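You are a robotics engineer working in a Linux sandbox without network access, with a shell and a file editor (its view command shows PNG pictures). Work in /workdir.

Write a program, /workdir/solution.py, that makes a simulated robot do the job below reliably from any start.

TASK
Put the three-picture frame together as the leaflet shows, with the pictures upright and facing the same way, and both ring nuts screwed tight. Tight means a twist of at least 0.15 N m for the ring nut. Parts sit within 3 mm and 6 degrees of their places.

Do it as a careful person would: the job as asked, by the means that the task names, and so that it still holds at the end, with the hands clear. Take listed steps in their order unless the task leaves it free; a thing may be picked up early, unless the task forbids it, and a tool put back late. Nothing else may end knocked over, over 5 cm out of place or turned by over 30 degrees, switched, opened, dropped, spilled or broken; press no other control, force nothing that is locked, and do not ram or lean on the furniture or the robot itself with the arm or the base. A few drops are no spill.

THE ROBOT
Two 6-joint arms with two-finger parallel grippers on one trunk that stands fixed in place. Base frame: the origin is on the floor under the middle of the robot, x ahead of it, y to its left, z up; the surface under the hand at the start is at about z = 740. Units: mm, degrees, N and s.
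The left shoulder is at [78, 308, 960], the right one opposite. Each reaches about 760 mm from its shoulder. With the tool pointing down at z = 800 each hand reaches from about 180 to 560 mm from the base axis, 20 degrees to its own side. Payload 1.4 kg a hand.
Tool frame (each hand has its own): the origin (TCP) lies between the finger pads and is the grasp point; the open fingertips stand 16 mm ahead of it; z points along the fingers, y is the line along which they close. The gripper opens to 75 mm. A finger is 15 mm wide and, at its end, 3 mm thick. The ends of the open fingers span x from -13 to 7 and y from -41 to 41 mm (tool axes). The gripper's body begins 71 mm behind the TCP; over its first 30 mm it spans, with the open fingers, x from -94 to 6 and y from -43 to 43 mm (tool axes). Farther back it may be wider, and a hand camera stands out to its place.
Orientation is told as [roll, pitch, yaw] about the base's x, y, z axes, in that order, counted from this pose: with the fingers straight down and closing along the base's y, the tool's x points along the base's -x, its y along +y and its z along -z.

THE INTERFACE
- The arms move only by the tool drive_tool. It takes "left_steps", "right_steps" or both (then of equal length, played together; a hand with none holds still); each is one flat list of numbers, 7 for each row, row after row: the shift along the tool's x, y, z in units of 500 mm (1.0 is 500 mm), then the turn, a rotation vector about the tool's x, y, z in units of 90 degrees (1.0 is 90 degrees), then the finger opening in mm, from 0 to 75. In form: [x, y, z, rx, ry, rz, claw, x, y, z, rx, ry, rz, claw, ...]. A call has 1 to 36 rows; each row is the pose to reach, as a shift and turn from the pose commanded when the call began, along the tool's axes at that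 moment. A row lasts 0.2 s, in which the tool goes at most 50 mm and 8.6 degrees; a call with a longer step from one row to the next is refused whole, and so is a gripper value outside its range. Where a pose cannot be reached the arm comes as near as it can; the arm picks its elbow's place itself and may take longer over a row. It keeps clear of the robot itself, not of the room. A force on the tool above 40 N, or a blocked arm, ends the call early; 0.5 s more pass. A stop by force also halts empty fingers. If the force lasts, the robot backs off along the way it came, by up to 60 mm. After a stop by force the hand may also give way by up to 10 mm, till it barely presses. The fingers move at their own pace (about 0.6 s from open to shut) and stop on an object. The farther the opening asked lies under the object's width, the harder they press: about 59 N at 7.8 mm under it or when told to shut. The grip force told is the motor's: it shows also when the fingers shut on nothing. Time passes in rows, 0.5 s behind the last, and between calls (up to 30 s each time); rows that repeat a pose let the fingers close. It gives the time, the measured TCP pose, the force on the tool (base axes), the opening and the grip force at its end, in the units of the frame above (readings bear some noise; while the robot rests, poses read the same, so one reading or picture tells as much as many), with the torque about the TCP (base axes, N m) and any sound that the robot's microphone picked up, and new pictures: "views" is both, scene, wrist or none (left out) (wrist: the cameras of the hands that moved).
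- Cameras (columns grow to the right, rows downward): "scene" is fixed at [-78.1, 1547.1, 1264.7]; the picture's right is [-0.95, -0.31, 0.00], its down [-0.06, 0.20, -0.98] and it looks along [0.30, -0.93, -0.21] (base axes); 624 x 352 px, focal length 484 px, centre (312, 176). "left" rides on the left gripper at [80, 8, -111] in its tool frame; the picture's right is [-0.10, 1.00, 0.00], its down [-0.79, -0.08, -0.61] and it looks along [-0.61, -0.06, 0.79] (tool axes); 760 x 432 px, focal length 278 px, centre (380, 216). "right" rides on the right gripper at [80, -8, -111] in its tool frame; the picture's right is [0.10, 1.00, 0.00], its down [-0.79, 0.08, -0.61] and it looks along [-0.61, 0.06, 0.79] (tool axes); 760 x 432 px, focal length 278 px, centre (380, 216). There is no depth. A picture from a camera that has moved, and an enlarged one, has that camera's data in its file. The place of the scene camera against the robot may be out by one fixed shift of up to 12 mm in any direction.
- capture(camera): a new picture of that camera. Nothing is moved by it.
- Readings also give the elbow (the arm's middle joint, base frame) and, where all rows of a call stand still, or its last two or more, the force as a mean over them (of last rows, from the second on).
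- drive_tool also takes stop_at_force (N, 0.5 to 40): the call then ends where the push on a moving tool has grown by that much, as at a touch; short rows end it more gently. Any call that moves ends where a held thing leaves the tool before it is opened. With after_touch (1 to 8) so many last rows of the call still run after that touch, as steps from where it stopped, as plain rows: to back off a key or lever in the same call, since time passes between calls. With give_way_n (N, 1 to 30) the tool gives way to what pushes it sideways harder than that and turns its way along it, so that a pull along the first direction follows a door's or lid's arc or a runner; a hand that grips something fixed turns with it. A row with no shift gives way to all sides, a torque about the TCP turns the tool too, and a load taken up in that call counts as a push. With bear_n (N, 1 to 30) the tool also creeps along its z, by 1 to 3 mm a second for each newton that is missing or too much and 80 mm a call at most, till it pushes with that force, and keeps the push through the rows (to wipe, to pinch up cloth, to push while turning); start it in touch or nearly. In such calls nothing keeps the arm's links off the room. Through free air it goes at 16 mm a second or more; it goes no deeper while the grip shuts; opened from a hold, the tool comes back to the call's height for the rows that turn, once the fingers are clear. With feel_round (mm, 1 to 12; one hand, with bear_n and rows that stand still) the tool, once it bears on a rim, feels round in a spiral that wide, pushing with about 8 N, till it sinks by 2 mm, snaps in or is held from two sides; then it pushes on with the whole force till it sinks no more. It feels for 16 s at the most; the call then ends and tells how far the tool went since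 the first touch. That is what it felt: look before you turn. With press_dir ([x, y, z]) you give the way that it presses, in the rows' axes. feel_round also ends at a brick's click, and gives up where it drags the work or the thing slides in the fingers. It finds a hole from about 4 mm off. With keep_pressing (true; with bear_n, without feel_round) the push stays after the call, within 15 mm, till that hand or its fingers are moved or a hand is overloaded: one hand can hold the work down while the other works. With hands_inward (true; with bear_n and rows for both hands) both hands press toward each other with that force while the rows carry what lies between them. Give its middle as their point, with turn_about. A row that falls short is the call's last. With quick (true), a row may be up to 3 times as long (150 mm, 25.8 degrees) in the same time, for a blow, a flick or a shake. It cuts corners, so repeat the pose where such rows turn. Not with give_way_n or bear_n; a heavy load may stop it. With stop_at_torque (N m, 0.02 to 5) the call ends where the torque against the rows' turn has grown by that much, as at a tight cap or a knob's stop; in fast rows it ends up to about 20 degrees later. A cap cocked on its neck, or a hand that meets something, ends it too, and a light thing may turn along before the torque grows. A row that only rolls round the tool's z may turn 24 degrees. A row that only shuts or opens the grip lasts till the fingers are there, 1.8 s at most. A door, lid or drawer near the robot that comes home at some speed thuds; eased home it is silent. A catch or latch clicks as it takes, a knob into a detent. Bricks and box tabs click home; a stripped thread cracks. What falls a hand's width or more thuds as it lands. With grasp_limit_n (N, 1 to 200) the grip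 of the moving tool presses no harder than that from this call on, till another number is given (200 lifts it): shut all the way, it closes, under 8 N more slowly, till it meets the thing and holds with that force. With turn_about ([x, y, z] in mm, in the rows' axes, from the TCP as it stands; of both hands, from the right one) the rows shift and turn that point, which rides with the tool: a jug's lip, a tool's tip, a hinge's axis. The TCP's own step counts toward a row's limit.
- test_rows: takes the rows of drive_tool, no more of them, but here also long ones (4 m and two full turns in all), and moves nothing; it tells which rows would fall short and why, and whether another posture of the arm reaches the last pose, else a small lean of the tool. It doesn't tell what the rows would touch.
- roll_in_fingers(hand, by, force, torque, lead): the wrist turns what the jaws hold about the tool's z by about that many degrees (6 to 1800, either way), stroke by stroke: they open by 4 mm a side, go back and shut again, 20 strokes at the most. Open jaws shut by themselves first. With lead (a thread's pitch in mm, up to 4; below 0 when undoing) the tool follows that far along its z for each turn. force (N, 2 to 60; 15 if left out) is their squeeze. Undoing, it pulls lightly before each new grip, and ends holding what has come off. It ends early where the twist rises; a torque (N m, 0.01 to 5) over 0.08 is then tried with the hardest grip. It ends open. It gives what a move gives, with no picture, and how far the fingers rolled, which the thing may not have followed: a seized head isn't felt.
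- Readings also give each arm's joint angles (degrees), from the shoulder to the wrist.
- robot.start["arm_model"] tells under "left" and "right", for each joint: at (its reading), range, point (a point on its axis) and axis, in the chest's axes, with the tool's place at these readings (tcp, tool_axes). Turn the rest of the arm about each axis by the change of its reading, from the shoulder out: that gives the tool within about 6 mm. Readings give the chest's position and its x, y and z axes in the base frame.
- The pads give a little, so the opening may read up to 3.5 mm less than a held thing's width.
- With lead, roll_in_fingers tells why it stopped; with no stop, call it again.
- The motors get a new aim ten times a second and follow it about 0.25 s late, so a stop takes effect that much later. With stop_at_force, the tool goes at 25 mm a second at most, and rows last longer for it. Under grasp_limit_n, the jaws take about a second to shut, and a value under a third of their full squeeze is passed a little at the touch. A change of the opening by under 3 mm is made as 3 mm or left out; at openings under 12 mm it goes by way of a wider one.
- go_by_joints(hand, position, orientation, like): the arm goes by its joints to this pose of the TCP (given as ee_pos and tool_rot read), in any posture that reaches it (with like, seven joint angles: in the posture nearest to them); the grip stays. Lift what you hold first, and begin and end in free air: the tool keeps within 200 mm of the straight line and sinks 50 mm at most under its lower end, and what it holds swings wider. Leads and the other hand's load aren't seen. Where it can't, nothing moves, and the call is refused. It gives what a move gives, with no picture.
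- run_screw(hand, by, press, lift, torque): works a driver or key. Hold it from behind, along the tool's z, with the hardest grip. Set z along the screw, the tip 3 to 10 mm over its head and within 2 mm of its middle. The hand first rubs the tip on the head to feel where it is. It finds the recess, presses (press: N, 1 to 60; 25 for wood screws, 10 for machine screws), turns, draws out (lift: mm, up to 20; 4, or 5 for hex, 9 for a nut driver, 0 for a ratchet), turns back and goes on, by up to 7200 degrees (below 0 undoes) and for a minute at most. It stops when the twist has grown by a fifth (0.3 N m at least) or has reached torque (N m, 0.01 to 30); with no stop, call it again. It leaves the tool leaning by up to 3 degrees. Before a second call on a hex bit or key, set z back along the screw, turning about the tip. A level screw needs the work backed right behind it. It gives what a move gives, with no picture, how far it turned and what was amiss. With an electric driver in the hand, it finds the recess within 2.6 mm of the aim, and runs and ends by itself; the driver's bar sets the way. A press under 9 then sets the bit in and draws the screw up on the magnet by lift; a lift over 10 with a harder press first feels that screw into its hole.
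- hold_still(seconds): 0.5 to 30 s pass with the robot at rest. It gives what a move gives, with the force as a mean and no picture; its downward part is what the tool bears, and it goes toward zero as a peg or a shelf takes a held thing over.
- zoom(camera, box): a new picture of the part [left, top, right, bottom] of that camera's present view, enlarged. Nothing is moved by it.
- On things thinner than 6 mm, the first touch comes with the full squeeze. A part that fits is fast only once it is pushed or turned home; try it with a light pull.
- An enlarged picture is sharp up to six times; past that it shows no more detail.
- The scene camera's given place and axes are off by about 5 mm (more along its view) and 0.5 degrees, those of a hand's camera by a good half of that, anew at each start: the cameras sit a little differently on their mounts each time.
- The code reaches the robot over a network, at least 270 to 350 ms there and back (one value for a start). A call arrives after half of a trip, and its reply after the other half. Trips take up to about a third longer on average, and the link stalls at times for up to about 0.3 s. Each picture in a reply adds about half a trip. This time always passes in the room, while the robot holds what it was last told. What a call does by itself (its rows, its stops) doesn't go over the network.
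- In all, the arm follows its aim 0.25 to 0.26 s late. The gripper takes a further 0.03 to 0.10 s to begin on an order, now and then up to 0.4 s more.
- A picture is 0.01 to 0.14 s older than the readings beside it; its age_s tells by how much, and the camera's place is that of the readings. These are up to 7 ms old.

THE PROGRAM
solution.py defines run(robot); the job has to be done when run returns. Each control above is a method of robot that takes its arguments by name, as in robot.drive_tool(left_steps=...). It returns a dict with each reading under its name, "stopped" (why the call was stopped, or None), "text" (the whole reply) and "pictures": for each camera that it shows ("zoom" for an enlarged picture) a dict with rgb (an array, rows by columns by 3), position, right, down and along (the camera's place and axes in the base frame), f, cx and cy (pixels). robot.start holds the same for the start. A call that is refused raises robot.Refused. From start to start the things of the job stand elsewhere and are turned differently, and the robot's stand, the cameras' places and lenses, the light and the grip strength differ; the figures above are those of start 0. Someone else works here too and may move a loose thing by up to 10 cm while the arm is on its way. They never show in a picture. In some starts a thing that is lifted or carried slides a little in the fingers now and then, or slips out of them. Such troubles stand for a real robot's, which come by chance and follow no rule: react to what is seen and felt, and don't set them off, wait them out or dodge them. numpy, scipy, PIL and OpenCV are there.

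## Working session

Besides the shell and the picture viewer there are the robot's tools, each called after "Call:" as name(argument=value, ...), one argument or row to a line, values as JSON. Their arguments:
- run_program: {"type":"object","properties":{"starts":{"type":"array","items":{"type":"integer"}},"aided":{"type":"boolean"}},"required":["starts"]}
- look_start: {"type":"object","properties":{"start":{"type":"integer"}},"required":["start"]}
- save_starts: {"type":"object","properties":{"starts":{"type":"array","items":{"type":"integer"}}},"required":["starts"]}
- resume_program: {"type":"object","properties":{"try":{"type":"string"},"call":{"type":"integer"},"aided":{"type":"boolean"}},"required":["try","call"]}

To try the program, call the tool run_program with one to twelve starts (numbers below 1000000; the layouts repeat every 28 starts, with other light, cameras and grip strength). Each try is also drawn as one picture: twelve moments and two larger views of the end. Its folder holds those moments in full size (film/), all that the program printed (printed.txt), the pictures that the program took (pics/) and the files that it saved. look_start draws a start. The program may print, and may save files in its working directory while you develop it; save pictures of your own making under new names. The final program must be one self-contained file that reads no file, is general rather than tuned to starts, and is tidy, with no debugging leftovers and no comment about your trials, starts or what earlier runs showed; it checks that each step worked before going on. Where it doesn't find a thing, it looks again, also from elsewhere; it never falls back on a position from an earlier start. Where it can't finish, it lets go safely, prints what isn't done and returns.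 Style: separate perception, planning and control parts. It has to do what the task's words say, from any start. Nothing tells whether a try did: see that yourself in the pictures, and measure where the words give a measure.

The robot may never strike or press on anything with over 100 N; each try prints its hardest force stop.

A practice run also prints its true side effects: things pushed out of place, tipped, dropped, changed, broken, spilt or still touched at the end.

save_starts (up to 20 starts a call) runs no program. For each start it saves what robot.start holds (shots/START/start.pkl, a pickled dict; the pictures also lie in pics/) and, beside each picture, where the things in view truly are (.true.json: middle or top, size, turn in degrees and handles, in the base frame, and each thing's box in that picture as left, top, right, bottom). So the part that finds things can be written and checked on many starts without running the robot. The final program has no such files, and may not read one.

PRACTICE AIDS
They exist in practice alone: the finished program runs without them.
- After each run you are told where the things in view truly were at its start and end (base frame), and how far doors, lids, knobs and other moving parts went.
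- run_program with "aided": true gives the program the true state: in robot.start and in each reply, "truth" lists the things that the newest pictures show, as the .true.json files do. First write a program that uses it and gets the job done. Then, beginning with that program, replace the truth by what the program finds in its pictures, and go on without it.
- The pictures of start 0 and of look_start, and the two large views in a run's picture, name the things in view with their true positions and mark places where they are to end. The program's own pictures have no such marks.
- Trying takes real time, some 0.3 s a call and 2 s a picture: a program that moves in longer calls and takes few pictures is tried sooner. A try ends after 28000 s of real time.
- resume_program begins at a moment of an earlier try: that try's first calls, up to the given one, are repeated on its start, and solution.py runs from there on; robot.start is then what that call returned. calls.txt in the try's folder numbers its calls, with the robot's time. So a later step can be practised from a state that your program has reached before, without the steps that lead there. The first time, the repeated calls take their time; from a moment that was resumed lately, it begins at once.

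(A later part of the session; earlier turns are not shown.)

```bash
cd /workdir; python3 -c "
import json,pickle
for s in range(20):
    th={}
    for c in ['scene','left','right']:
        d=json.load(open(f'shots/{s}/pics/000_{c}.true.json'))
        for t in d['things']:
            th[(t['name'],tuple(t['centre']))]=t
    st=pickle.load(open(f'shots/{s}/start.pkl','rb'))
    P=st['pictures']
    print('== start',s, st['left_ee_pos'],st['right_ee_pos'],st['chest position'],P['left']['f'],P['right']['f'],P['scene']['position'])
    for k in sorted(th):
        t=th[k]
        print('  ',t['name'],t['centre'],t['size'],t['yaw'],t['tilt'],t['foot_top_z'])
" | head -330
```

```text
== start 0 [284.8, 428.3, 976.1] [322.3, -227.1, 1007.8] [0.0, 0.2, 960.0] 277.6 277.6 [ -78.1 1547.1 1264.7]
   foot rail [465.0, -130.0, 815.0] [300.0, 34.0, 116.0] -90.0 0 [757.0, 873.0]
   frame holder [465.0, -130.0, 753.0] [333.0, 80.0, 27.0] -90.0 0 [740.0, 767.0]
   frame post tray [452.0, 179.0, 748.0] [210.0, 330.0, 17.0] -96.0 0 [740.0, 757.0]
   grooved post [349.0, 149.0, 788.0] [18.0, 20.0, 86.0] -96.0 0 [745.0, 831.0]
   grooved post [358.0, 239.0, 788.0] [18.0, 20.0, 86.0] -96.0 0 [745.0, 831.0]
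   grooved post [418.0, 142.0, 788.0] [18.0, 20.0, 86.0] -96.0 0 [745.0, 831.0]
   grooved post [427.0, 232.0, 788.0] [18.0, 20.0, 86.0] -96.0 0 [745.0, 831.0]
   head rail [442.0, -381.0, 753.0] [300.0, 34.0, 16.0] -2.0 0 [745.0, 761.0]
   ring nut [535.0, 88.0, 751.0] [26.0, 17.0, 37.0] -138.0 105 [738.0, 764.0]
   ring nut [597.0, 177.0, 751.0] [26.0, 17.0, 37.0] -161.0 105 [738.0, 764.0]
   small elephant picture [339.0, -477.0, 780.0] [70.0, 5.0, 70.0] -92.0 0 [745.0, 815.0]
   small fish picture [539.0, -482.0, 780.0] [70.0, 5.0, 70.0] -92.0 0 [745.0, 815.0]
   small flower picture [439.0, -479.0, 780.0] [70.0, 5.0, 70.0] -92.0 0 [745.0, 815.0]
   small picture tray [440.0, -443.0, 749.0] [210.0, 330.0, 19.0] -92.0 0 [740.0, 759.0]
== start 1 [276.7, 443.0, 977.3] [279.1, -182.6, 1006.9] [0.1, -0.0, 959.9] 277.6 277.6 [-190.8 -671.4 1302.4]
   foot rail [465.0, -80.0, 815.0] [300.0, 34.0, 116.0] -90.0 0 [757.0, 873.0]
   frame holder [465.0, -80.0, 753.0] [333.0, 80.0, 27.0] -90.0 0 [740.0, 767.0]
   frame post tray [457.0, 258.0, 748.0] [210.0, 330.0, 17.0] -94.0 0 [740.0, 757.0]
   grooved post [355.0, 224.0, 788.0] [18.0, 20.0, 86.0] -94.0 0 [745.0, 831.0]
   grooved post [360.0, 314.0, 788.0] [18.0, 20.0, 86.0] -94.0 0 [745.0, 831.0]
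   grooved post [424.0, 220.0, 788.0] [18.0, 20.0, 86.0] -94.0 0 [745.0, 831.0]
   grooved post [430.0, 310.0, 788.0] [18.0, 20.0, 86.0] -94.0 0 [745.0, 831.0]
   head rail [437.0, -356.0, 753.0] [300.0, 34.0, 16.0] 5.0 0 [745.0, 761.0]
   ring nut [551.0, 104.0, 746.0] [26.0, 17.0, 37.0] 113.0 105 [733.0, 759.0]
   ring nut [606.0, 214.0, 753.0] [26.0, 17.0, 37.0] 155.0 92 [739.0, 767.0]
   small elephant picture [346.0, -462.0, 780.0] [70.0, 5.0, 70.0] -85.0 0 [745.0, 815.0]
   small fish picture [545.0, -445.0, 780.0] [70.0, 5.0, 70.0] -85.0 0 [745.0, 815.0]
   small flower picture [445.0, -454.0, 780.0] [70.0, 5.0, 70.0] -85.0 0 [745.0, 815.0]
   small picture tray [442.0, -418.0, 749.0] [210.0, 330.0, 19.0] -85.0 0 [740.0, 759.0]
== start 2 [287.5, 419.6, 978.0] [334.5, -208.2, 978.8] [0.0, -0.0, 959.9] 277.6 277.6 [-1166.2  1409.1  1551.2]
   foot rail [415.0, -130.0, 815.0] [300.0, 34.0, 116.0] -90.0 0 [757.0, 873.0]
   frame holder [415.0, -130.0, 753.0] [333.0, 80.0, 27.0] -90.0 0 [740.0, 767.0]
   frame post tray [400.0, 183.0, 748.0] [210.0, 330.0, 17.0] -92.0 0 [740.0, 757.0]
   grooved post [298.0, 147.0, 788.0] [18.0, 20.0, 86.0] -92.0 0 [745.0, 831.0]
   grooved post [302.0, 237.0, 788.0] [18.0, 20.0, 86.0] -92.0 0 [745.0, 831.0]
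   grooved post [368.0, 144.0, 788.0] [18.0, 20.0, 86.0] -92.0 0 [745.0, 831.0]
   grooved post [372.0, 234.0, 788.0] [18.0, 20.0, 86.0] -92.0 0 [745.0, 831.0]
   head rail [396.0, -397.0, 753.0] [300.0, 34.0, 16.0] 6.0 0 [745.0, 761.0]
   picture frame leaflet [712.0, -57.0, 873.0] [420.0, 193.0, 265.0] -91.0 0 [740.0, 1005.0]
   ring nut [493.0, 162.0, 751.0] [26.0, 17.0, 37.0] -165.0 105 [738.0, 764.0]
   ring nut [527.0, 235.0, 751.0] [26.0, 17.0, 37.0] 62.0 105 [738.0, 764.0]
   small elephant picture [306.0, -505.0, 780.0] [70.0, 5.0, 70.0] -84.0 0 [745.0, 815.0]
   small fish picture [505.0, -485.0, 780.0] [70.0, 5.0, 70.0] -84.0 0 [745.0, 815.0]
   small flower picture [405.0, -495.0, 780.0] [70.0, 5.0, 70.0] -84.0 0 [745.0, 815.0]
   small picture tray [402.0, -459.0, 749.0] [210.0, 330.0, 19.0] -84.0 0 [740.0, 759.0]
== start 3 [269.2, 452.3, 1016.9] [255.2, -471.3, 977.8] [0.0, 0.0, 960.0] 277.6 277.6 [ 302.3  900.1 1115.2]
   frame post tray [396.0, 278.0, 748.0] [210.0, 330.0, 17.0] -75.0 0 [740.0, 757.0]
   grooved post [286.0, 301.0, 788.0] [18.0, 20.0, 86.0] -75.0 0 [745.0, 831.0]
   grooved post [310.0, 214.0, 788.0] [18.0, 20.0, 86.0] -75.0 0 [745.0, 831.0]
   grooved post [354.0, 319.0, 788.0] [18.0, 20.0, 86.0] -75.0 0 [745.0, 831.0]
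   grooved post [377.0, 232.0, 788.0] [18.0, 20.0, 86.0] -75.0 0 [745.0, 831.0]
   head rail [381.0, -351.0, 753.0] [300.0, 34.0, 16.0] -2.0 0 [745.0, 761.0]
   ring nut [528.0, 298.0, 751.0] [26.0, 17.0, 37.0] -66.0 105 [738.0, 764.0]
   ring nut [554.0, 254.0, 754.0] [26.0, 17.0, 37.0] 110.0 88 [745.0, 763.0]
   small elephant picture [278.0, -445.0, 780.0] [70.0, 5.0, 70.0] -92.0 0 [745.0, 815.0]
   small fish picture [478.0, -452.0, 780.0] [70.0, 5.0, 70.0] -92.0 0 [745.0, 815.0]
   small flower picture [378.0, -449.0, 780.0] [70.0, 5.0, 70.0] -92.0 0 [745.0, 815.0]
   small picture tray [379.0, -413.0, 749.0] [210.0, 330.0, 19.0] -92.0 0 [740.0, 759.0]
== start 4 [286.0, 423.4, 976.8] [307.0, -247.2, 978.6] [-0.1, -0.1, 960.0] 277.6 277.6 [-149.9  619.3 1248.8]
   foot rail [515.0, -130.0, 815.0] [300.0, 34.0, 116.0] -90.0 0 [757.0, 873.0]
   frame holder [515.0, -130.0, 753.0] [333.0, 80.0, 27.0] -90.0 0 [740.0, 767.0]
   frame post tray [473.0, 179.0, 748.0] [210.0, 330.0, 17.0] -94.0 0 [740.0, 757.0]
   grooved post [371.0, 146.0, 788.0] [18.0, 20.0, 86.0] -94.0 0 [745.0, 831.0]
   grooved post [377.0, 236.0, 788.0] [18.0, 20.0, 86.0] -94.0 0 [745.0, 831.0]
   grooved post [441.0, 141.0, 788.0] [18.0, 20.0, 86.0] -94.0 0 [745.0, 831.0]
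   grooved post [447.0, 231.0, 788.0] [18.0, 20.0, 86.0] -94.0 0 [745.0, 831.0]
   head rail [478.0, -401.0, 753.0] [300.0, 34.0, 16.0] -4.0 0 [745.0, 761.0]
   ring nut [572.0, 195.0, 751.0] [26.0, 17.0, 37.0] -30.0 105 [738.0, 764.0]
   ring nut [589.0, 131.0, 751.0] [26.0, 17.0, 37.0] -65.0 105 [738.0, 764.0]
   small elephant picture [371.0, -492.0, 780.0] [70.0, 5.0, 70.0] -94.0 0 [745.0, 815.0]
   small fish picture [571.0, -505.0, 780.0] [70.0, 5.0, 70.0] -94.0 0 [745.0, 815.0]
   small flower picture [471.0, -499.0, 780.0] [70.0, 5.0, 70.0] -94.0 0 [745.0, 815.0]
   small picture tray [474.0, -463.0, 749.0] [210.0, 330.0, 19.0] -94.0 0 [740.0, 759.0]
== start 5 [256.7, 474.3, 1030.0] [268.7, -451.4, 975.3] [-0.0, 0.1, 960.1] 277.6 277.6 [-235.5  655.6 1163.7]
   frame post tray [439.0, 279.0, 748.0] [210.0, 330.0, 17.0] -96.0 0 [740.0, 757.0]
   grooved post [336.0, 250.0, 788.0] [18.0, 20.0, 86.0] -96.0 0 [745.0, 831.0]
   grooved post [346.0, 339.0, 788.0] [18.0, 20.0, 86.0] -96.0 0 [745.0, 831.0]
   grooved post [405.0, 242.0, 788.0] [18.0, 20.0, 86.0] -96.0 0 [745.0, 831.0]
   grooved post [415.0, 332.0, 788.0] [18.0, 20.0, 86.0] -96.0 0 [745.0, 831.0]
   head rail [449.0, -287.0, 753.0] [300.0, 34.0, 16.0] -2.0 0 [745.0, 761.0]
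   ring nut [540.0, 260.0, 751.0] [26.0, 17.0, 37.0] -100.0 105 [738.0, 764.0]
   ring nut [590.0, 292.0, 754.0] [26.0, 17.0, 37.0] 64.0 88 [745.0, 763.0]
   small elephant picture [346.0, -382.0, 780.0] [70.0, 5.0, 70.0] -92.0 0 [745.0, 815.0]
   small fish picture [546.0, -388.0, 780.0] [70.0, 5.0, 70.0] -92.0 0 [745.0, 815.0]
   small flower picture [446.0, -385.0, 780.0] [70.0, 5.0, 70.0] -92.0 0 [745.0, 815.0]
   small picture tray [448.0, -349.0, 749.0] [210.0, 330.0, 19.0] -92.0 0 [740.0, 759.0]
== start 6 [240.8, 487.9, 976.7] [282.7, -435.3, 1007.7] [0.0, -0.1, 960.0] 277.6 277.6 [ 210.7 1244.  1275.4]
   frame post tray [470.0, 340.0, 748.0] [210.0, 330.0, 17.0] -90.0 0 [740.0, 757.0]
   grooved post [370.0, 300.0, 788.0] [18.0, 20.0, 86.0] -90.0 0 [745.0, 831.0]
   grooved post [370.0, 390.0, 788.0] [18.0, 20.0, 86.0] -90.0 0 [745.0, 831.0]
   grooved post [440.0, 300.0, 788.0] [18.0, 20.0, 86.0] -90.0 0 [745.0, 831.0]
   grooved post [440.0, 390.0, 788.0] [18.0, 20.0, 86.0] -90.0 0 [745.0, 831.0]
   head rail [526.0, -251.0, 753.0] [300.0, 34.0, 16.0] 0.0 0 [745.0, 761.0]
   ring nut [561.0, 299.0, 751.0] [26.0, 17.0, 37.0] 177.0 105 [738.0, 764.0]
   ring nut [592.0, 347.0, 751.0] [26.0, 17.0, 37.0] 8.0 105 [738.0, 764.0]
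   small elephant picture [426.0, -349.0, 780.0] [70.0, 5.0, 70.0] -90.0 0 [745.0, 815.0]
   small fish picture [626.0, -349.0, 780.0] [70.0, 5.0, 70.0] -90.0 0 [745.0, 815.0]
   small flower picture [526.0, -349.0, 780.0] [70.0, 5.0, 70.0] -90.0 0 [745.0, 815.0]
   small picture tray [526.0, -313.0, 749.0] [210.0, 330.0, 19.0] -90.0 0 [740.0, 759.0]
== start 7 [282.1, 434.5, 996.4] [237.2, -486.4, 1013.0] [-0.0, -0.1, 960.0] 277.6 277.6 [-351.6 1852.9 1720.9]
   frame post tray [500.0, 190.0, 748.0] [210.0, 330.0, 17.0] -90.0 0 [740.0, 757.0]
   grooved post [400.0, 150.0, 788.0] [18.0, 20.0, 86.0] -90.0 0 [745.0, 831.0]
   grooved post [400.0, 240.0, 788.0] [18.0, 20.0, 86.0] -90.0 0 [745.0, 831.0]
   grooved post [470.0, 150.0, 788.0] [18.0, 20.0, 86.0] -90.0 0 [745.0, 831.0]
   grooved post [470.0, 240.0, 788.0] [18.0, 20.0, 86.0] -90.0 0 [745.0, 831.0]
   head rail [511.0, -402.0, 753.0] [300.0, 34.0, 16.0] 0.0 0 [745.0, 761.0]
   ring nut [570.0, 240.0, 763.0] [26.0, 17.0, 37.0] -90.0 0 [745.0, 782.0]
   ring nut [664.0, 75.0, 746.0] [26.0, 17.0, 37.0] -66.0 102 [732.0, 761.0]
   small elephant picture [412.0, -500.0, 780.0] [70.0, 5.0, 70.0] -90.0 0 [745.0, 815.0]
   small fish picture [612.0, -499.0, 780.0] [70.0, 5.0, 70.0] -90.0 0 [745.0, 815.0]
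   small flower picture [512.0, -500.0, 780.0] [70.0, 5.0, 70.0] -90.0 0 [745.0, 815.0]
   small picture tray [512.0, -464.0, 749.0] [210.0, 330.0, 19.0] -90.0 0 [740.0, 759.0]
== start 8 [317.6, 101.9, 979.4] [306.5, -139.6, 980.7] [0.0, -0.2, 960.1] 277.6 277.6 [  32.2  715.7 1264.1]
   foot rail [465.0, -80.0, 815.0] [300.0, 34.0, 116.0] -90.0 0 [757.0, 873.0]
   frame holder [465.0, -80.0, 753.0] [333.0, 80.0, 27.0] -90.0 0 [740.0, 767.0]
   frame post tray [422.0, 243.0, 748.0] [210.0, 330.0, 17.0] -92.0 0 [740.0, 757.0]
   grooved post [320.0, 207.0, 788.0] [18.0, 20.0, 86.0] -92.0 0 [745.0, 831.0]
   grooved post [324.0, 297.0, 788.0] [18.0, 20.0, 86.0] -92.0 0 [745.0, 831.0]
   grooved post [390.0, 204.0, 788.0] [18.0, 20.0, 86.0] -92.0 0 [745.0, 831.0]
   grooved post [394.0, 294.0, 788.0] [18.0, 20.0, 86.0] -92.0 0 [745.0, 831.0]
   head rail [424.0, -333.0, 753.0] [300.0, 34.0, 16.0] -2.0 0 [745.0, 761.0]
   picture frame leaflet [728.0, -89.0, 873.0] [420.0, 193.0, 265.0] -84.0 0 [740.0, 1005.0]
   ring nut [518.0, 157.0, 751.0] [26.0, 17.0, 37.0] -115.0 105 [738.0, 764.0]
   ring nut [651.0, 279.0, 746.0] [26.0, 17.0, 37.0] 24.0 105 [733.0, 759.0]
   small elephant picture [320.0, -427.0, 780.0] [70.0, 5.0, 70.0] -92.0 0 [745.0, 815.0]
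   small fish picture [520.0, -435.0, 780.0] [70.0, 5.0, 70.0] -92.0 0 [745.0, 815.0]
   small flower picture [420.0, -431.0, 780.0] [70.0, 5.0, 70.0] -92.0 0 [745.0, 815.0]
   small picture tray [422.0, -395.0, 749.0] [210.0, 330.0, 19.0] -92.0 0 [740.0, 759.0]
== start 9 [301.5, 145.3, 978.6] [279.0, -436.2, 976.9] [0.1, 0.1, 960.0] 277.6 277.6 [  51.2 1198.2 1266.2]
   foot rail [415.0, -30.0, 815.0] [300.0, 34.0, 116.0] -90.0 0 [757.0, 873.0]
   frame holder [415.0, -30.0, 753.0] [333.0, 80.0, 27.0] -90.0 0 [740.0, 767.0]
   frame post tray [419.0, 332.0, 748.0] [210.0, 330.0, 17.0] -93.0 0 [740.0, 757.0]
   grooved post [317.0, 298.0, 788.0] [18.0, 20.0, 86.0] -93.0 0 [745.0, 831.0]
   grooved post [322.0, 388.0, 788.0] [18.0, 20.0, 86.0] -93.0 0 [745.0, 831.0]
   grooved post [387.0, 294.0, 788.0] [18.0, 20.0, 86.0] -93.0 0 [745.0, 831.0]
   grooved post [392.0, 384.0, 788.0] [18.0, 20.0, 86.0] -93.0 0 [745.0, 831.0]
   head rail [380.0, -290.0, 753.0] [300.0, 34.0, 16.0] 4.0 0 [745.0, 761.0]
   ring nut [551.0, 329.0, 751.0] [26.0, 17.0, 37.0] 168.0 105 [738.0, 764.0]
   ring nut [576.0, 135.0, 746.0] [26.0, 17.0, 37.0] 167.0 105 [733.0, 759.0]
   small elephant picture [288.0, -396.0, 780.0] [70.0, 5.0, 70.0] -86.0 0 [745.0, 815.0]
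   small fish picture [487.0, -380.0, 780.0] [70.0, 5.0, 70.0] -86.0 0 [745.0, 815.0]
   small flower picture [388.0, -388.0, 780.0] [70.0, 5.0, 70.0] -86.0 0 [745.0, 815.0]
   small picture tray [385.0, -352.0, 749.0] [210.0, 330.0, 19.0] -86.0 0 [740.0, 759.0]
== start 10 [297.8, 153.1, 978.7] [267.3, -66.8, 980.3] [-0.1, 0.0, 960.1] 277.6 277.6 [ -42.6  811.2 1097.8]
   foot rail [465.0, 20.0, 815.0] [300.0, 34.0, 116.0] -90.0 0 [757.0, 873.0]
   frame holder [465.0, 20.0, 753.0] [333.0, 80.0, 27.0] -90.0 0 [740.0, 767.0]
   frame post tray [452.0, 353.0, 748.0] [210.0, 330.0, 17.0] -89.0 0 [740.0, 757.0]
   grooved post [351.0, 401.0, 788.0] [18.0, 20.0, 86.0] -89.0 0 [745.0, 831.0]
   grooved post [352.0, 311.0, 788.0] [18.0, 20.0, 86.0] -89.0 0 [745.0, 831.0]
   grooved post [421.0, 402.0, 788.0] [18.0, 20.0, 86.0] -89.0 0 [745.0, 831.0]
   grooved post [422.0, 312.0, 788.0] [18.0, 20.0, 86.0] -89.0 0 [745.0, 831.0]
   head rail [434.0, -250.0, 753.0] [300.0, 34.0, 16.0] 3.0 0 [745.0, 761.0]
   ring nut [539.0, 367.0, 751.0] [26.0, 17.0, 37.0] -123.0 105 [738.0, 764.0]
   ring nut [562.0, 218.0, 746.0] [26.0, 17.0, 37.0] -179.0 105 [733.0, 759.0]
   small elephant picture [338.0, -352.0, 780.0] [70.0, 5.0, 70.0] -87.0 0 [745.0, 815.0]
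   small fish picture [538.0, -343.0, 780.0] [70.0, 5.0, 70.0] -87.0 0 [745.0, 815.0]
   small flower picture [438.0, -348.0, 780.0] [70.0, 5.0, 70.0] -87.0 0 [745.0, 815.0]
   small picture tray [437.0, -312.0, 749.0] [210.0, 330.0, 19.0] -87.0 0 [740.0, 759.0]
== start 11 [255.5, 474.1, 976.2] [270.0, -450.2, 976.2] [-0.0, 0.1, 959.9] 277.6 277.6 [ 324.4  899.9 1166.7]
   frame post tray [505.0, 271.0, 748.0] [210.0, 330.0, 17.0] -89.0 0 [740.0, 757.0]
   grooved post [404.0, 319.0, 788.0] [18.0, 20.0, 86.0] -89.0 0 [745.0, 831.0]
   grooved post [406.0, 229.0, 788.0] [18.0, 20.0, 86.0] -89.0 0 [745.0, 831.0]
   grooved post [474.0, 321.0, 788.0] [18.0, 20.0, 86.0] -89.0 0 [745.0, 831.0]
   grooved post [476.0, 231.0, 788.0] [18.0, 20.0, 86.0] -89.0 0 [745.0, 831.0]
   head rail [470.0, -294.0, 753.0] [300.0, 34.0, 16.0] 6.0 0 [745.0, 761.0]
   ring nut [576.0, 233.0, 763.0] [26.0, 17.0, 37.0] -89.0 0 [745.0, 782.0]
   ring nut [653.0, 322.0, 752.0] [26.0, 17.0, 37.0] 19.0 98 [737.0, 767.0]
   small elephant picture [380.0, -401.0, 780.0] [70.0, 5.0, 70.0] -84.0 0 [745.0, 815.0]
   small fish picture [579.0, -382.0, 780.0] [70.0, 5.0, 70.0] -84.0 0 [745.0, 815.0]
   small flower picture [479.0, -392.0, 780.0] [70.0, 5.0, 70.0] -84.0 0 [745.0, 815.0]
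   small picture tray [476.0, -356.0, 749.0] [210.0, 330.0, 19.0] -84.0 0 [740.0, 759.0]
== start 12 [279.1, 445.0, 977.3] [246.2, -481.5, 979.8] [0.1, -0.1, 959.9] 277.6 277.6 [-107.8  743.3 1067.3]
   frame post tray [489.0, 237.0, 748.0] [210.0, 330.0, 17.0] -93.0 0 [740.0, 757.0]
   grooved post [387.0, 202.0, 788.0] [18.0, 20.0, 86.0] -93.0 0 [745.0, 831.0]
   grooved post [392.0, 292.0, 788.0] [18.0, 20.0, 86.0] -93.0 0 [745.0, 831.0]
   grooved post [457.0, 199.0, 788.0] [18.0, 20.0, 86.0] -93.0 0 [745.0, 831.0]
   grooved post [461.0, 289.0, 788.0] [18.0, 20.0, 86.0] -93.0 0 [745.0, 831.0]
   head rail [493.0, -378.0, 753.0] [300.0, 34.0, 16.0] 0.0 0 [745.0, 761.0]
   ring nut [622.0, 204.0, 751.0] [26.0, 17.0, 37.0] 82.0 105 [738.0, 764.0]
   ring nut [637.0, 62.0, 746.0] [26.0, 17.0, 37.0] 117.0 105 [733.0, 759.0]
   small elephant picture [393.0, -476.0, 780.0] [70.0, 5.0, 70.0] -90.0 0 [745.0, 815.0]
   small fish picture [593.0, -476.0, 780.0] [70.0, 5.0, 70.0] -90.0 0 [745.0, 815.0]
   small flower picture [493.0, -476.0, 780.0] [70.0, 5.0, 70.0] -90.0 0 [745.0, 815.0]
   small picture tray [493.0, -440.0, 749.0] [210.0, 330.0, 19.0] -90.0 0 [740.0, 759.0]
== start 13 [276.7, 444.6, 977.0] [296.5, -151.8, 978.8] [-0.2, -0.1, 960.0] 277.6 277.6 [-533.6  781.6 1335.2]
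   foot rail [465.0, -80.0, 815.0] [300.0, 34.0, 116.0] -90.0 0 [757.0, 873.0]
   frame holder [465.0, -80.0, 753.0] [333.0, 80.0, 27.0] -90.0 0 [740.0, 767.0]
   frame post tray [451.0, 216.0, 748.0] [210.0, 330.0, 17.0] -88.0 0 [740.0, 757.0]
   grooved post [349.0, 263.0, 788.0] [18.0, 20.0, 86.0] -88.0 0 [745.0, 831.0]
   grooved post [352.0, 173.0, 788.0] [18.0, 20.0, 86.0] -88.0 0 [745.0, 831.0]
   grooved post [419.0, 265.0, 788.0] [18.0, 20.0, 86.0] -88.0 0 [745.0, 831.0]
   grooved post [422.0, 175.0, 788.0] [18.0, 20.0, 86.0] -88.0 0 [745.0, 831.0]
   head rail [429.0, -328.0, 753.0] [300.0, 34.0, 16.0] 0.0 0 [745.0, 761.0]
   ring nut [527.0, 153.0, 751.0] [26.0, 17.0, 37.0] -43.0 105 [738.0, 764.0]
   ring nut [537.0, 216.0, 751.0] [26.0, 17.0, 37.0] 41.0 105 [738.0, 764.0]
   small elephant picture [329.0, -426.0, 780.0] [70.0, 5.0, 70.0] -90.0 0 [745.0, 815.0]
   small fish picture [529.0, -426.0, 780.0] [70.0, 5.0, 70.0] -90.0 0 [745.0, 815.0]
   small flower picture [429.0, -426.0, 780.0] [70.0, 5.0, 70.0] -90.0 0 [745.0, 815.0]
   small picture tray [429.0, -390.0, 749.0] [210.0, 330.0, 19.0] -90.0 0 [740.0, 759.0]
== start 14 [291.5, 164.0, 978.8] [263.4, -75.2, 978.3] [-0.1, 0.1, 960.0] 277.6 277.6 [ -65.4  811.3 1060.7]
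   foot rail [465.0, 20.0, 815.0] [300.0, 34.0, 116.0] -90.0 0 [757.0, 873.0]
   frame holder [465.0, 20.0, 753.0] [333.0, 80.0, 27.0] -90.0 0 [740.0, 767.0]
   frame post tray [442.0, 361.0, 748.0] [210.0, 330.0, 17.0] -94.0 0 [740.0, 757.0]
   grooved post [339.0, 329.0, 788.0] [18.0, 20.0, 86.0] -94.0 0 [745.0, 831.0]
   grooved post [346.0, 418.0, 788.0] [18.0, 20.0, 86.0] -94.0 0 [745.0, 831.0]
   grooved post [409.0, 324.0, 788.0] [18.0, 20.0, 86.0] -94.0 0 [745.0, 831.0]
   grooved post [416.0, 413.0, 788.0] [18.0, 20.0, 86.0] -94.0 0 [745.0, 831.0]
   head rail [440.0, -244.0, 753.0] [300.0, 34.0, 16.0] 4.0 0 [745.0, 761.0]
   ring nut [514.0, 356.0, 751.0] [26.0, 17.0, 37.0] 161.0 105 [738.0, 764.0]
   ring nut [633.0, 201.0, 746.0] [26.0, 17.0, 37.0] 7.0 105 [733.0, 759.0]
   small elephant picture [348.0, -350.0, 780.0] [70.0, 5.0, 70.0] -86.0 0 [745.0, 815.0]
   small fish picture [548.0, -334.0, 780.0] [70.0, 5.0, 70.0] -86.0 0 [745.0, 815.0]
   small flower picture [448.0, -342.0, 780.0] [70.0, 5.0, 70.0] -86.0 0 [745.0, 815.0]
   small picture tray [445.0, -306.0, 749.0] [210.0, 330.0, 19.0] -86.0 0 [740.0, 759.0]
== start 15 [234.3, 492.9, 976.2] [285.0, -427.0, 1003.9] [0.1, -0.1, 960.0] 277.6 277.6 [  27.4    9.4 1475.6]
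   frame post tray [406.0, 336.0, 748.0] [210.0, 330.0, 17.0] -92.0 0 [740.0, 757.0]
   grooved post [305.0, 299.0, 788.0] [18.0, 20.0, 86.0] -92.0 0 [745.0, 831.0]
   grooved post [308.0, 389.0, 788.0] [18.0, 20.0, 86.0] -92.0 0 [745.0, 831.0]
   grooved post [375.0, 297.0, 788.0] [18.0, 20.0, 86.0] -92.0 0 [745.0, 831.0]
   grooved post [377.0, 387.0, 788.0] [18.0, 20.0, 86.0] -92.0 0 [745.0, 831.0]
   head rail [392.0, -259.0, 753.0] [300.0, 34.0, 16.0] 7.0 0 [745.0, 761.0]
   ring nut [522.0, 264.0, 751.0] [26.0, 17.0, 37.0] -16.0 105 [738.0, 764.0]
   ring nut [556.0, 331.0, 752.0] [26.0, 17.0, 37.0] 172.0 100 [736.0, 767.0]
   small elephant picture [305.0, -369.0, 780.0] [70.0, 5.0, 70.0] -83.0 0 [745.0, 815.0]
   small fish picture [504.0, -344.0, 780.0] [70.0, 5.0, 70.0] -83.0 0 [745.0, 815.0]
   small flower picture [405.0, -356.0, 780.0] [70.0, 5.0, 70.0] -83.0 0 [745.0, 815.0]
   small picture tray [400.0, -321.0, 749.0] [210.0, 330.0, 19.0] -83.0 0 [740.0, 759.0]
== start 16 [283.6, 431.2, 976.3] [237.5, -492.6, 977.6] [-0.1, -0.2, 960.0] 277.6 277.6 [ -27.5 1167.7 1141.7]
   frame post tray [434.0, 198.0, 748.0] [210.0, 330.0, 17.0] -99.0 0 [740.0, 757.0]
   grooved post [330.0, 173.0, 788.0] [18.0, 20.0, 86.0] -99.0 0 [745.0, 831.0]
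   grooved post [343.0, 262.0, 788.0] [18.0, 20.0, 86.0] -99.0 0 [745.0, 831.0]
   grooved post [399.0, 163.0, 788.0] [18.0, 20.0, 86.0] -99.0 0 [745.0, 831.0]
   grooved post [412.0, 252.0, 788.0] [18.0, 20.0, 86.0] -99.0 0 [745.0, 831.0]
   head rail [437.0, -410.0, 753.0] [300.0, 34.0, 16.0] 5.0 0 [745.0, 761.0]
   ring nut [519.0, 127.0, 751.0] [26.0, 17.0, 37.0] -53.0 105 [738.0, 764.0]
   ring nut [636.0, 195.0, 746.0] [26.0, 17.0, 37.0] 2.0 105 [733.0, 759.0]
   small elephant picture [346.0, -516.0, 780.0] [70.0, 5.0, 70.0] -85.0 0 [745.0, 815.0]
   small fish picture [545.0, -498.0, 780.0] [70.0, 5.0, 70.0] -85.0 0 [745.0, 815.0]
   small flower picture [445.0, -507.0, 780.0] [70.0, 5.0, 70.0] -85.0 0 [745.0, 815.0]
   small picture tray [442.0, -471.0, 749.0] [210.0, 330.0, 19.0] -85.0 0 [740.0, 759.0]
== start 17 [302.8, 140.7, 979.4] [277.4, -441.4, 977.4] [0.1, 0.0, 960.1] 277.6 277.6 [ 221.5  910.7 1081.6]
   foot rail [465.0, -30.0, 815.0] [300.0, 34.0, 116.0] -90.0 0 [757.0, 873.0]
   frame holder [465.0, -30.0, 753.0] [333.0, 80.0, 27.0] -90.0 0 [740.0, 767.0]
   frame post tray [484.0, 340.0, 748.0] [210.0, 330.0, 17.0] -88.0 0 [740.0, 757.0]
   grooved post [382.0, 387.0, 788.0] [18.0, 20.0, 86.0] -88.0 0 [745.0, 831.0]
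   grooved post [385.0, 297.0, 788.0] [18.0, 20.0, 86.0] -88.0 0 [745.0, 831.0]
   grooved post [452.0, 389.0, 788.0] [18.0, 20.0, 86.0] -88.0 0 [745.0, 831.0]
   grooved post [455.0, 299.0, 788.0] [18.0, 20.0, 86.0] -88.0 0 [745.0, 831.0]
   head rail [448.0, -297.0, 753.0] [300.0, 34.0, 16.0] 3.0 0 [745.0, 761.0]
   ring nut [572.0, 265.0, 751.0] [26.0, 17.0, 37.0] 77.0 105 [738.0, 764.0]
   ring nut [586.0, 319.0, 751.0] [26.0, 17.0, 37.0] -14.0 105 [738.0, 764.0]
   small elephant picture [353.0, -400.0, 780.0] [70.0, 5.0, 70.0] -87.0 0 [745.0, 815.0]
   small fish picture [553.0, -390.0, 780.0] [70.0, 5.0, 70.0] -87.0 0 [745.0, 815.0]
   small flower picture [453.0, -395.0, 780.0] [70.0, 5.0, 70.0] -87.0 0 [745.0, 815.0]
   small picture tray [451.0, -359.0, 749.0] [210.0, 330.0, 19.0] -87.0 0 [740.0, 759.0]
== start 18 [274.1, 445.8, 977.4] [297.8, -151.1, 979.0] [0.0, -0.0, 960.2] 277.6 277.6 [-437.   877.6 1358.3]
   foot rail [465.0, -80.0, 815.0] [300.0, 34.0, 116.0] -90.0 0 [757.0, 873.0]
   frame holder [465.0, -80.0, 753.0] [333.0, 80.0, 27.0] -90.0 0 [740.0, 767.0]
   frame post tray [426.0, 226.0, 748.0] [210.0, 330.0, 17.0] -94.0 0 [740.0, 757.0]
   grooved post [323.0, 193.0, 788.0] [18.0, 20.0, 86.0] -94.0 0 [745.0, 831.0]
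   grooved post [329.0, 283.0, 788.0] [18.0, 20.0, 86.0] -94.0 0 [745.0, 831.0]
   grooved post [393.0, 188.0, 788.0] [18.0, 20.0, 86.0] -94.0 0 [745.0, 831.0]
   grooved post [399.0, 278.0, 788.0] [18.0, 20.0, 86.0] -94.0 0 [745.0, 831.0]
   head rail [437.0, -344.0, 753.0] [300.0, 34.0, 16.0] 3.0 0 [745.0, 761.0]
   ring nut [531.0, 192.0, 751.0] [26.0, 17.0, 37.0] -121.0 105 [738.0, 764.0]
   ring nut [560.0, 275.0, 751.0] [26.0, 17.0, 37.0] 39.0 105 [738.0, 764.0]
   small elephant picture [342.0, -447.0, 780.0] [70.0, 5.0, 70.0] -87.0 0 [745.0, 815.0]
   small fish picture [542.0, -437.0, 780.0] [70.0, 5.0, 70.0] -87.0 0 [745.0, 815.0]
   small flower picture [442.0, -442.0, 780.0] [70.0, 5.0, 70.0] -87.0 0 [745.0, 815.0]
   small picture tray [440.0, -406.0, 749.0] [210.0, 330.0, 19.0] -87.0 0 [740.0, 759.0]
== start 19 [203.1, 516.3, 977.0] [301.2, -394.1, 978.1] [0.0, 0.0, 960.0] 277.6 277.6 [-575.2  939.  1181.9]
   frame post tray [391.0, 411.0, 748.0] [210.0, 330.0, 17.0] -98.0 0 [740.0, 757.0]
   grooved post [286.0, 385.0, 788.0] [18.0, 20.0, 86.0] -98.0 0 [745.0, 831.0]
   grooved post [299.0, 474.0, 788.0] [18.0, 20.0, 86.0] -98.0 0 [745.0, 831.0]
   grooved post [356.0, 375.0, 788.0] [18.0, 20.0, 86.0] -98.0 0 [745.0, 831.0]
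   grooved post [368.0, 464.0, 788.0] [18.0, 20.0, 86.0] -98.0 0 [745.0, 831.0]
   head rail [404.0, -201.0, 753.0] [300.0, 34.0, 16.0] -4.0 0 [745.0, 761.0]
   ring nut [473.0, 418.0, 751.0] [26.0, 17.0, 37.0] 118.0 105 [738.0, 764.0]
   ring nut [509.0, 369.0, 751.0] [26.0, 17.0, 37.0] 108.0 105 [738.0, 764.0]
   small elephant picture [298.0, -292.0, 780.0] [70.0, 5.0, 70.0] -94.0 0 [745.0, 815.0]
   small fish picture [497.0, -305.0, 780.0] [70.0, 5.0, 70.0] -94.0 0 [745.0, 815.0]
   small flower picture [397.0, -298.0, 780.0] [70.0, 5.0, 70.0] -94.0 0 [745.0, 815.0]
   small picture tray [400.0, -263.0, 749.0] [210.0, 330.0, 19.0] -94.0 0 [740.0, 759.0]
```

```bash
cd /workdir; mkdir -p view; python3 -c "
from PIL import Image
ims=[Image.open(f'shots/{s}/pics/000_scene.png') for s in range(1,13)]
W,H=624,352
m=Image.new('RGB',(W*3,H*4))
for i,im in enumerate(ims): m.paste(im,((i%3)*W,(i//3)*H))
m.save('view/scenes.png')
"
```

```text
(no output)
```

View /workdir/view/scenes.png

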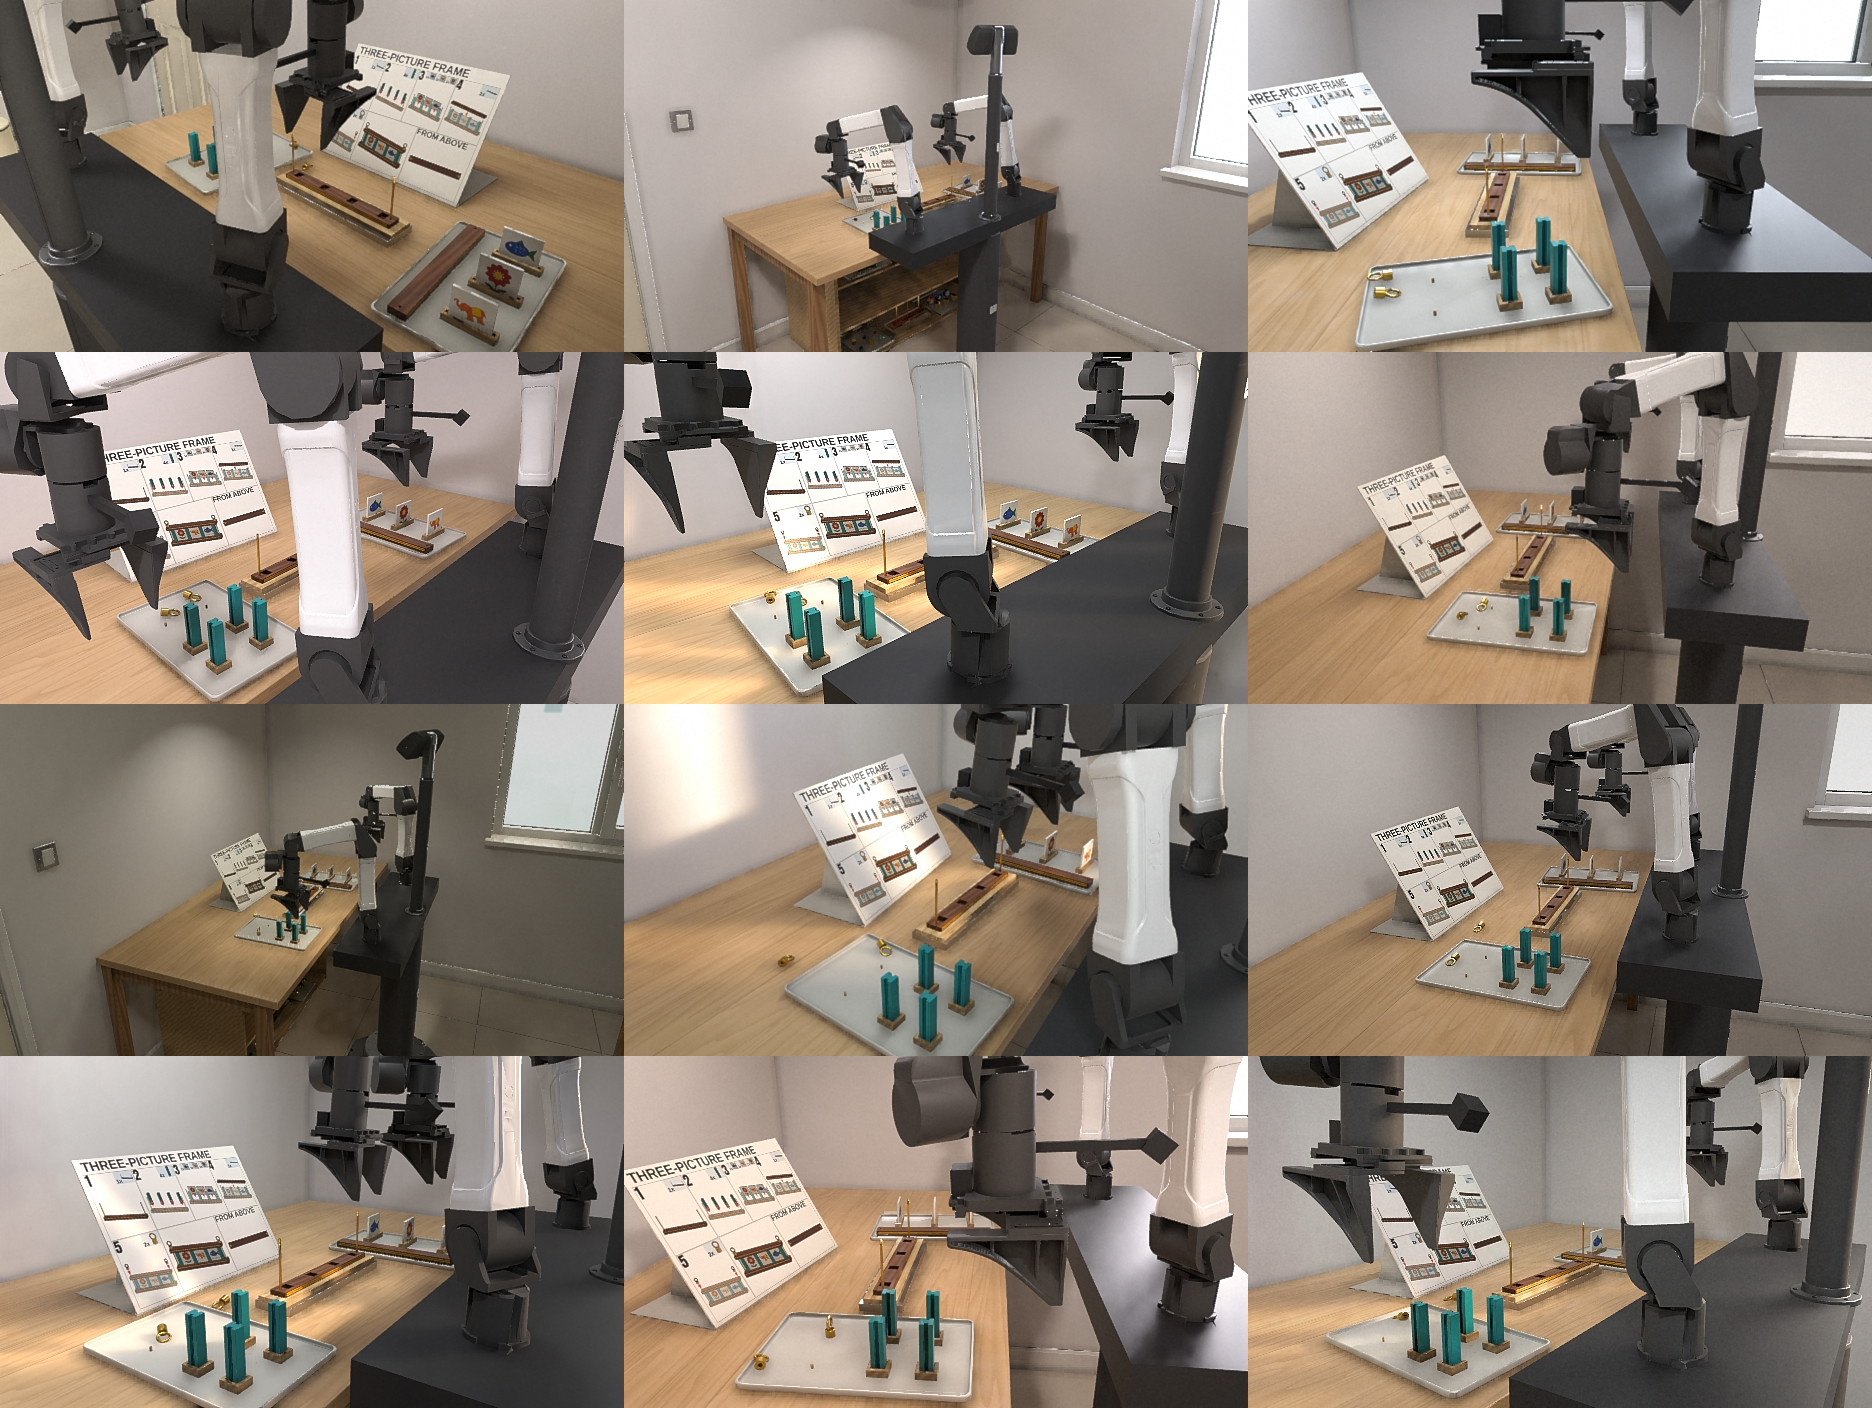

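Call:
look_start(
  start=8,
)

```text
time: 0.0
left_ee_pos: [317.6, 101.9, 979.4]
left_tool_rot: [-0.1, 0.0, -0.1]
left_force: [1.1, -0.6, -0.6]
left_moment: [0.03, -0.01, -0.02]
left_grip_width: 75.0
left_gripper_force: 0.0
left_joint angles: [33.3, 19.6, 0.0, 81.7, 78.6, 89.9, 33.2]
left_elbow: [151.1, 239.9, 1209.1]
right_ee_pos: [306.5, -139.6, 980.7]
right_tool_rot: [0.2, -0.9, 0.1]
right_force: [-0.9, 0.4, 0.0]
right_moment: [-0.01, 0.0, 0.04]
right_grip_width: 75.0
right_gripper_force: 0.1
right_joint angles: [29.1, 12.2, 0.0, 90.6, 76.2, 90.3, 28.9]
right_elbow: [126.1, -263.0, 1217.8]
chest position: [0.0, -0.2, 960.1]
chest axes: [[1.0, 0.0004, 0.0], [-0.0004, 1.0, 0.0], [0.0, 0.0, 1.0]]
pictures: runs/002_start8/pics/000_scene.png, runs/002_start8/pics/000_right.png, runs/002_start8/pics/000_left.png
```

```bash
cd /workdir; ls; ls runs runs/*; cat > lib0.py <<'EOF'
import numpy as np, pickle, json
from scipy.spatial.transform import Rotation as Rot
R0=np.diag([-1.,1.,-1.])
def rpy2R(r): return Rot.from_euler('xyz',r,degrees=True).as_matrix()@R0
def R2rpy(R): return Rot.from_matrix(R@R0).as_euler('xyz',degrees=True)
EOF
cat > solution.py <<'EOF'
import numpy as np, pickle
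from scipy.spatial.transform import Rotation as Rot
from PIL import Image
R0=np.diag([-1.,1.,-1.])
def rpy2R(r): return Rot.from_euler('xyz',r,degrees=True).as_matrix()@R0
def R2rpy(R): return Rot.from_matrix(R@R0).as_euler('xyz',degrees=True)
class Arm:
    def __init__(s,robot,side):
        s.r=robot; s.side=side
        s.p=np.array(robot.start[side+'_ee_pos']); s.R=rpy2R(robot.start[side+'_tool_rot']); s.g=75
    def go(s,p,rpy,g=None,step=25,**kw):
        p=np.array(p,float); R=rpy2R(rpy)
        if g is not None: s.g=g
        d=s.R.T@(p-s.p); rv=Rot.from_matrix(s.R.T@R).as_rotvec(degrees=True)
        n=int(max(2,np.ceil(np.linalg.norm(d)/step),np.ceil(np.linalg.norm(rv)/7)))
        rows=[]
        for i in list(range(1,n+1))+[n]:
            rows+=list(d*i/n/500)+list(rv*i/n/90)+[s.g]
        o=s.r.drive_tool(**{s.side+'_steps':[float(x) for x in rows]},**kw)
        s.p,s.R=p,R
        print(s.side,'cmd',p,rpy,'got',o[s.side+'_ee_pos'],o[s.side+'_tool_rot'],o[s.side+'_force'],o['stopped'],o['time'])
        return o
def run(robot):
    print(robot.start.keys())
    T={}
    for t in robot.start['truth']: T.setdefault(t['name'],[]).append(t)
    L=Arm(robot,'left'); R=Arm(robot,'right')
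    h=np.array(T['foot rail'][0]['centre'])
    o=R.go([430,-100,1000],[0,-25,0],views='wrist')
    print(o['text'])
    robot.zoom(camera='right',box=[190,0,570,216])
    L.go([300,300,1000],[0,0,0])
    R.go([h[0]+30,h[1],900],[0,0,0],views='wrist')
    robot.zoom(camera='right',box=[190,0,570,216])
    robot.zoom(camera='right',box=[300,40,460,131])
    R.go([h[0]-40,h[1],900],[0,-30,0],views='wrist')
    robot.zoom(camera='right',box=[190,0,570,216])
    pt=np.array(T['frame post tray'][0]['centre'])
    L.go([pt[0]-30,pt[1],900],[0,0,0],views='wrist')
    robot.zoom(camera='left',box=[190,0,570,216])
    robot.zoom(camera='left',box=[380,60,570,168])
    L.go([pt[0]+130,pt[1]-50,850],[0,0,0],views='wrist')
    robot.zoom(camera='left',box=[190,0,570,216])
    pt=np.array(T['small picture tray'][0]['centre'])
    R.go([pt[0],pt[1],950],[0,0,0],views='wrist')
    R.go([pt[0]-50,pt[1]-30,880],[0,0,0],views='wrist')
    robot.zoom(camera='right',box=[190,0,570,216])
EOF
```

```text
pics
runs
shots
start0
view
runs:
002_start8

runs/002_start8:
pics
```

Call:
run_program(
  starts=[8],
  aided=true,
)

```text
start 8: the program ran to its end; ended at 24 s after 16 calls; force stops 0; side effects: none; picture: runs/003_start8/film.png
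truly, at the start (base frame, mm): grooved post middle [324.0, 297.0, 788.0], turned -92.0 degrees; grooved post middle [320.0, 207.0, 788.0], turned -92.0 degrees; grooved post middle [394.0, 294.0, 788.0], turned -92.0 degrees; grooved post middle [390.0, 204.0, 788.0], turned -92.0 degrees; small flower picture middle [420.0, -431.0, 780.0], turned -92.0 degrees; small elephant picture middle [320.0, -427.0, 780.0], turned -92.0 degrees; small fish picture middle [520.0, -435.0, 780.0], turned -92.0 degrees; head rail middle [424.0, -333.0, 753.0], turned -2.0 degrees; ring nut middle [518.0, 157.0, 751.0], turned -115.0 degrees; ring nut middle [651.0, 279.0, 746.0], turned 24.0 degrees; foot rail middle [465.0, -80.0, 815.0], turned -90.0 degrees; frame holder middle [465.0, -80.0, 753.0], turned -90.0 degrees; frame post tray middle [422.0, 243.0, 748.0], turned -92.0 degrees; small picture tray middle [422.0, -395.0, 749.0], turned -92.0 degrees; picture frame leaflet middle [728.0, -89.0, 873.0], turned -84.0 degrees
truly, at the end (base frame, mm): grooved post middle [324.0, 297.0, 788.0], turned -92.0 degrees; grooved post middle [320.0, 207.0, 788.0], turned -92.0 degrees; grooved post middle [394.0, 294.0, 788.0], turned -92.0 degrees; grooved post middle [390.0, 204.0, 788.0], turned -92.0 degrees; small flower picture middle [420.0, -431.0, 780.0], turned -92.0 degrees; small elephant picture middle [320.0, -427.0, 780.0], turned -92.0 degrees; small fish picture middle [520.0, -435.0, 780.0], turned -92.0 degrees; head rail middle [424.0, -333.0, 753.0], turned -2.0 degrees; ring nut middle [518.0, 157.0, 751.0], turned -115.0 degrees; ring nut middle [651.0, 279.0, 746.0], turned 24.0 degrees; frame post tray middle [422.0, 243.0, 748.0], turned -92.0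 degrees; small picture tray middle [422.0, -395.0, 749.0], turned -92.0 degrees; foot rail middle [465.0, -80.0, 815.0], turned -90.0 degrees; frame holder middle [465.0, -80.0, 753.0], turned -90.0 degrees; picture frame leaflet middle [728.0, -89.0, 873.0], turned -84.0 degrees
dict_keys(['stopped', 'text', 'time', 'left_ee_pos', 'left_tool_rot', 'left_force', 'left_moment', 'left_grip_width', 'left_gripper_force', 'left_joint angles', 'left_elbow', 'right_ee_pos', 'right_tool_rot', 'right_force', 'right_moment', 'right_grip_width', 'right_gripper_force', 'right_joint angles', 'right_elbow', 'chest position', 'chest axes', 'truth', 'pictures', 'arm_model'])
right cmd [ 430. -100. 1000.] [0, -25, 0] got [428.3, -101.2, 1001.1] [0.5, -24.7, -0.6] [-4.3, -3.8, -2.6] None 2.1
time: 2.1
left_ee_pos: [317.8, 102.1, 979.4]
left_tool_rot: [-0.1, 0.0, 0.0]
left_force: [-0.4, -0.1, 0.2]
left_moment: [-0.02, 0.03, -0.04]
left_grip_width: 75.0
left_gripper_force: 0.0
left_joint angles: [33.2, 19.6, 0.0, 81.7, 78.6, 89.9, 33.2]
left_elbow: [151.1, 239.9, 1209.1]
right_ee_pos: [428.3, -101.2, 1001.1]
right_tool_rot: [0.5, -24.7, -0.6]
right_force: [-4.3, -3.8, -2.6]
right_moment: [0.04, 0.01, 0.01]
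right_grip_width: 75.0
right_gripper_force: 0.1
right_joint angles: [30.3, 21.0, 0.0, 75.2, 61.9, 101.9, 28.4]
right_elbow: [158.9, -242.1, 1206.0]
right joints allow a turn about the tool's z of: [90.0, -150.0]
chest position: [0.0, -0.2, 960.1]
chest axes: [[1.0, 0.0, 0.0], [0.0, 1.0, 0.0], [0.0, 0.0, 1.0]]
left cmd [ 300.  300. 1000.] [0, 0, 0] got [304.1, 300.4, 997.7] [0.4, -0.3, 0.2] [2.6, -1.4, 0.6] None 5.4
right cmd [495. -80. 900.] [0, 0, 0] got [498.7, -75.3, 929.0] [2.7, -11.1, -0.7] [-10.5, -5.7, -4.0] None 7.2
right cmd [425. -80. 900.] [0, -30, 0] got [414.6, -83.7, 914.2] [0.4, -35.2, 0.1] [3.9, 2.2, 1.1] None 10.4
left cmd [392. 243. 900.] [0, 0, 0] got [388.2, 246.9, 901.0] [0.3, 0.3, -0.2] [-4.4, 0.4, -1.0] None 13.3
left cmd [552. 193. 850.] [0, 0, 0] got [519.6, 205.4, 859.8] [0.4, 0.8, -0.2] [-3.8, 0.1, 0.7] None 16.6
right cmd [ 422. -395.  950.] [0, 0, 0] got [402.4, -398.7, 962.4] [-0.2, -5.7, -0.3] [-4.7, 1.8, -2.3] None 20.9
right cmd [ 372. -425.  880.] [0, 0, 0] got [361.2, -429.4, 884.8] [0.1, -4.8, -0.3] [4.4, -1.0, 0.8] None 22.9
```

```bash
cd /workdir; ls -R runs/003_start8; cat runs/003_start8/calls.txt | cut -c1-400
```

```text
runs/003_start8:
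calls.txt
film
film.png
pics
printed.txt
solution.py

runs/003_start8/film:
00_0s.png
01_0s.png
02_5s.png
03_5s.png
04_10s.png
05_10s.png
06_17s.png
07_17s.png
08_23s.png
09_23s.png
10_24s.png
11_24s.png

runs/003_start8/pics:
000_left.json
000_left.png
000_right.json
000_right.png
000_scene.json
000_scene.png
001_right.json
001_right.png
002_zoom.json
002_zoom.png
005_right.json
005_right.png
006_zoom.json
006_zoom.png
007_zoom.json
007_zoom.png
008_right.json
008_right.png
010_zoom.json
010_zoom.png
011_left.json
011_left.png
012_zoom.json
012_zoom.png
013_zoom.json
013_zoom.png
014_left.json
014_left.png
016_zoom.json
016_zoom.png
017_right.json
017_right.png
018_right.json
018_right.png
020_zoom.json
020_zoom.png
1 2.1 s drive_tool
2 2.6 s zoom
3 5.4 s drive_tool
4 7.2 s drive_tool
5 7.7 s zoom
6 8.2 s zoom
7 10.4 s drive_tool
8 10.9 s zoom
9 13.3 s drive_tool
10 13.8 s zoom
11 14.3 s zoom
12 16.6 s drive_tool
13 17.1 s zoom
14 20.9 s drive_tool
15 22.9 s drive_tool
16 23.4 s zoom
```

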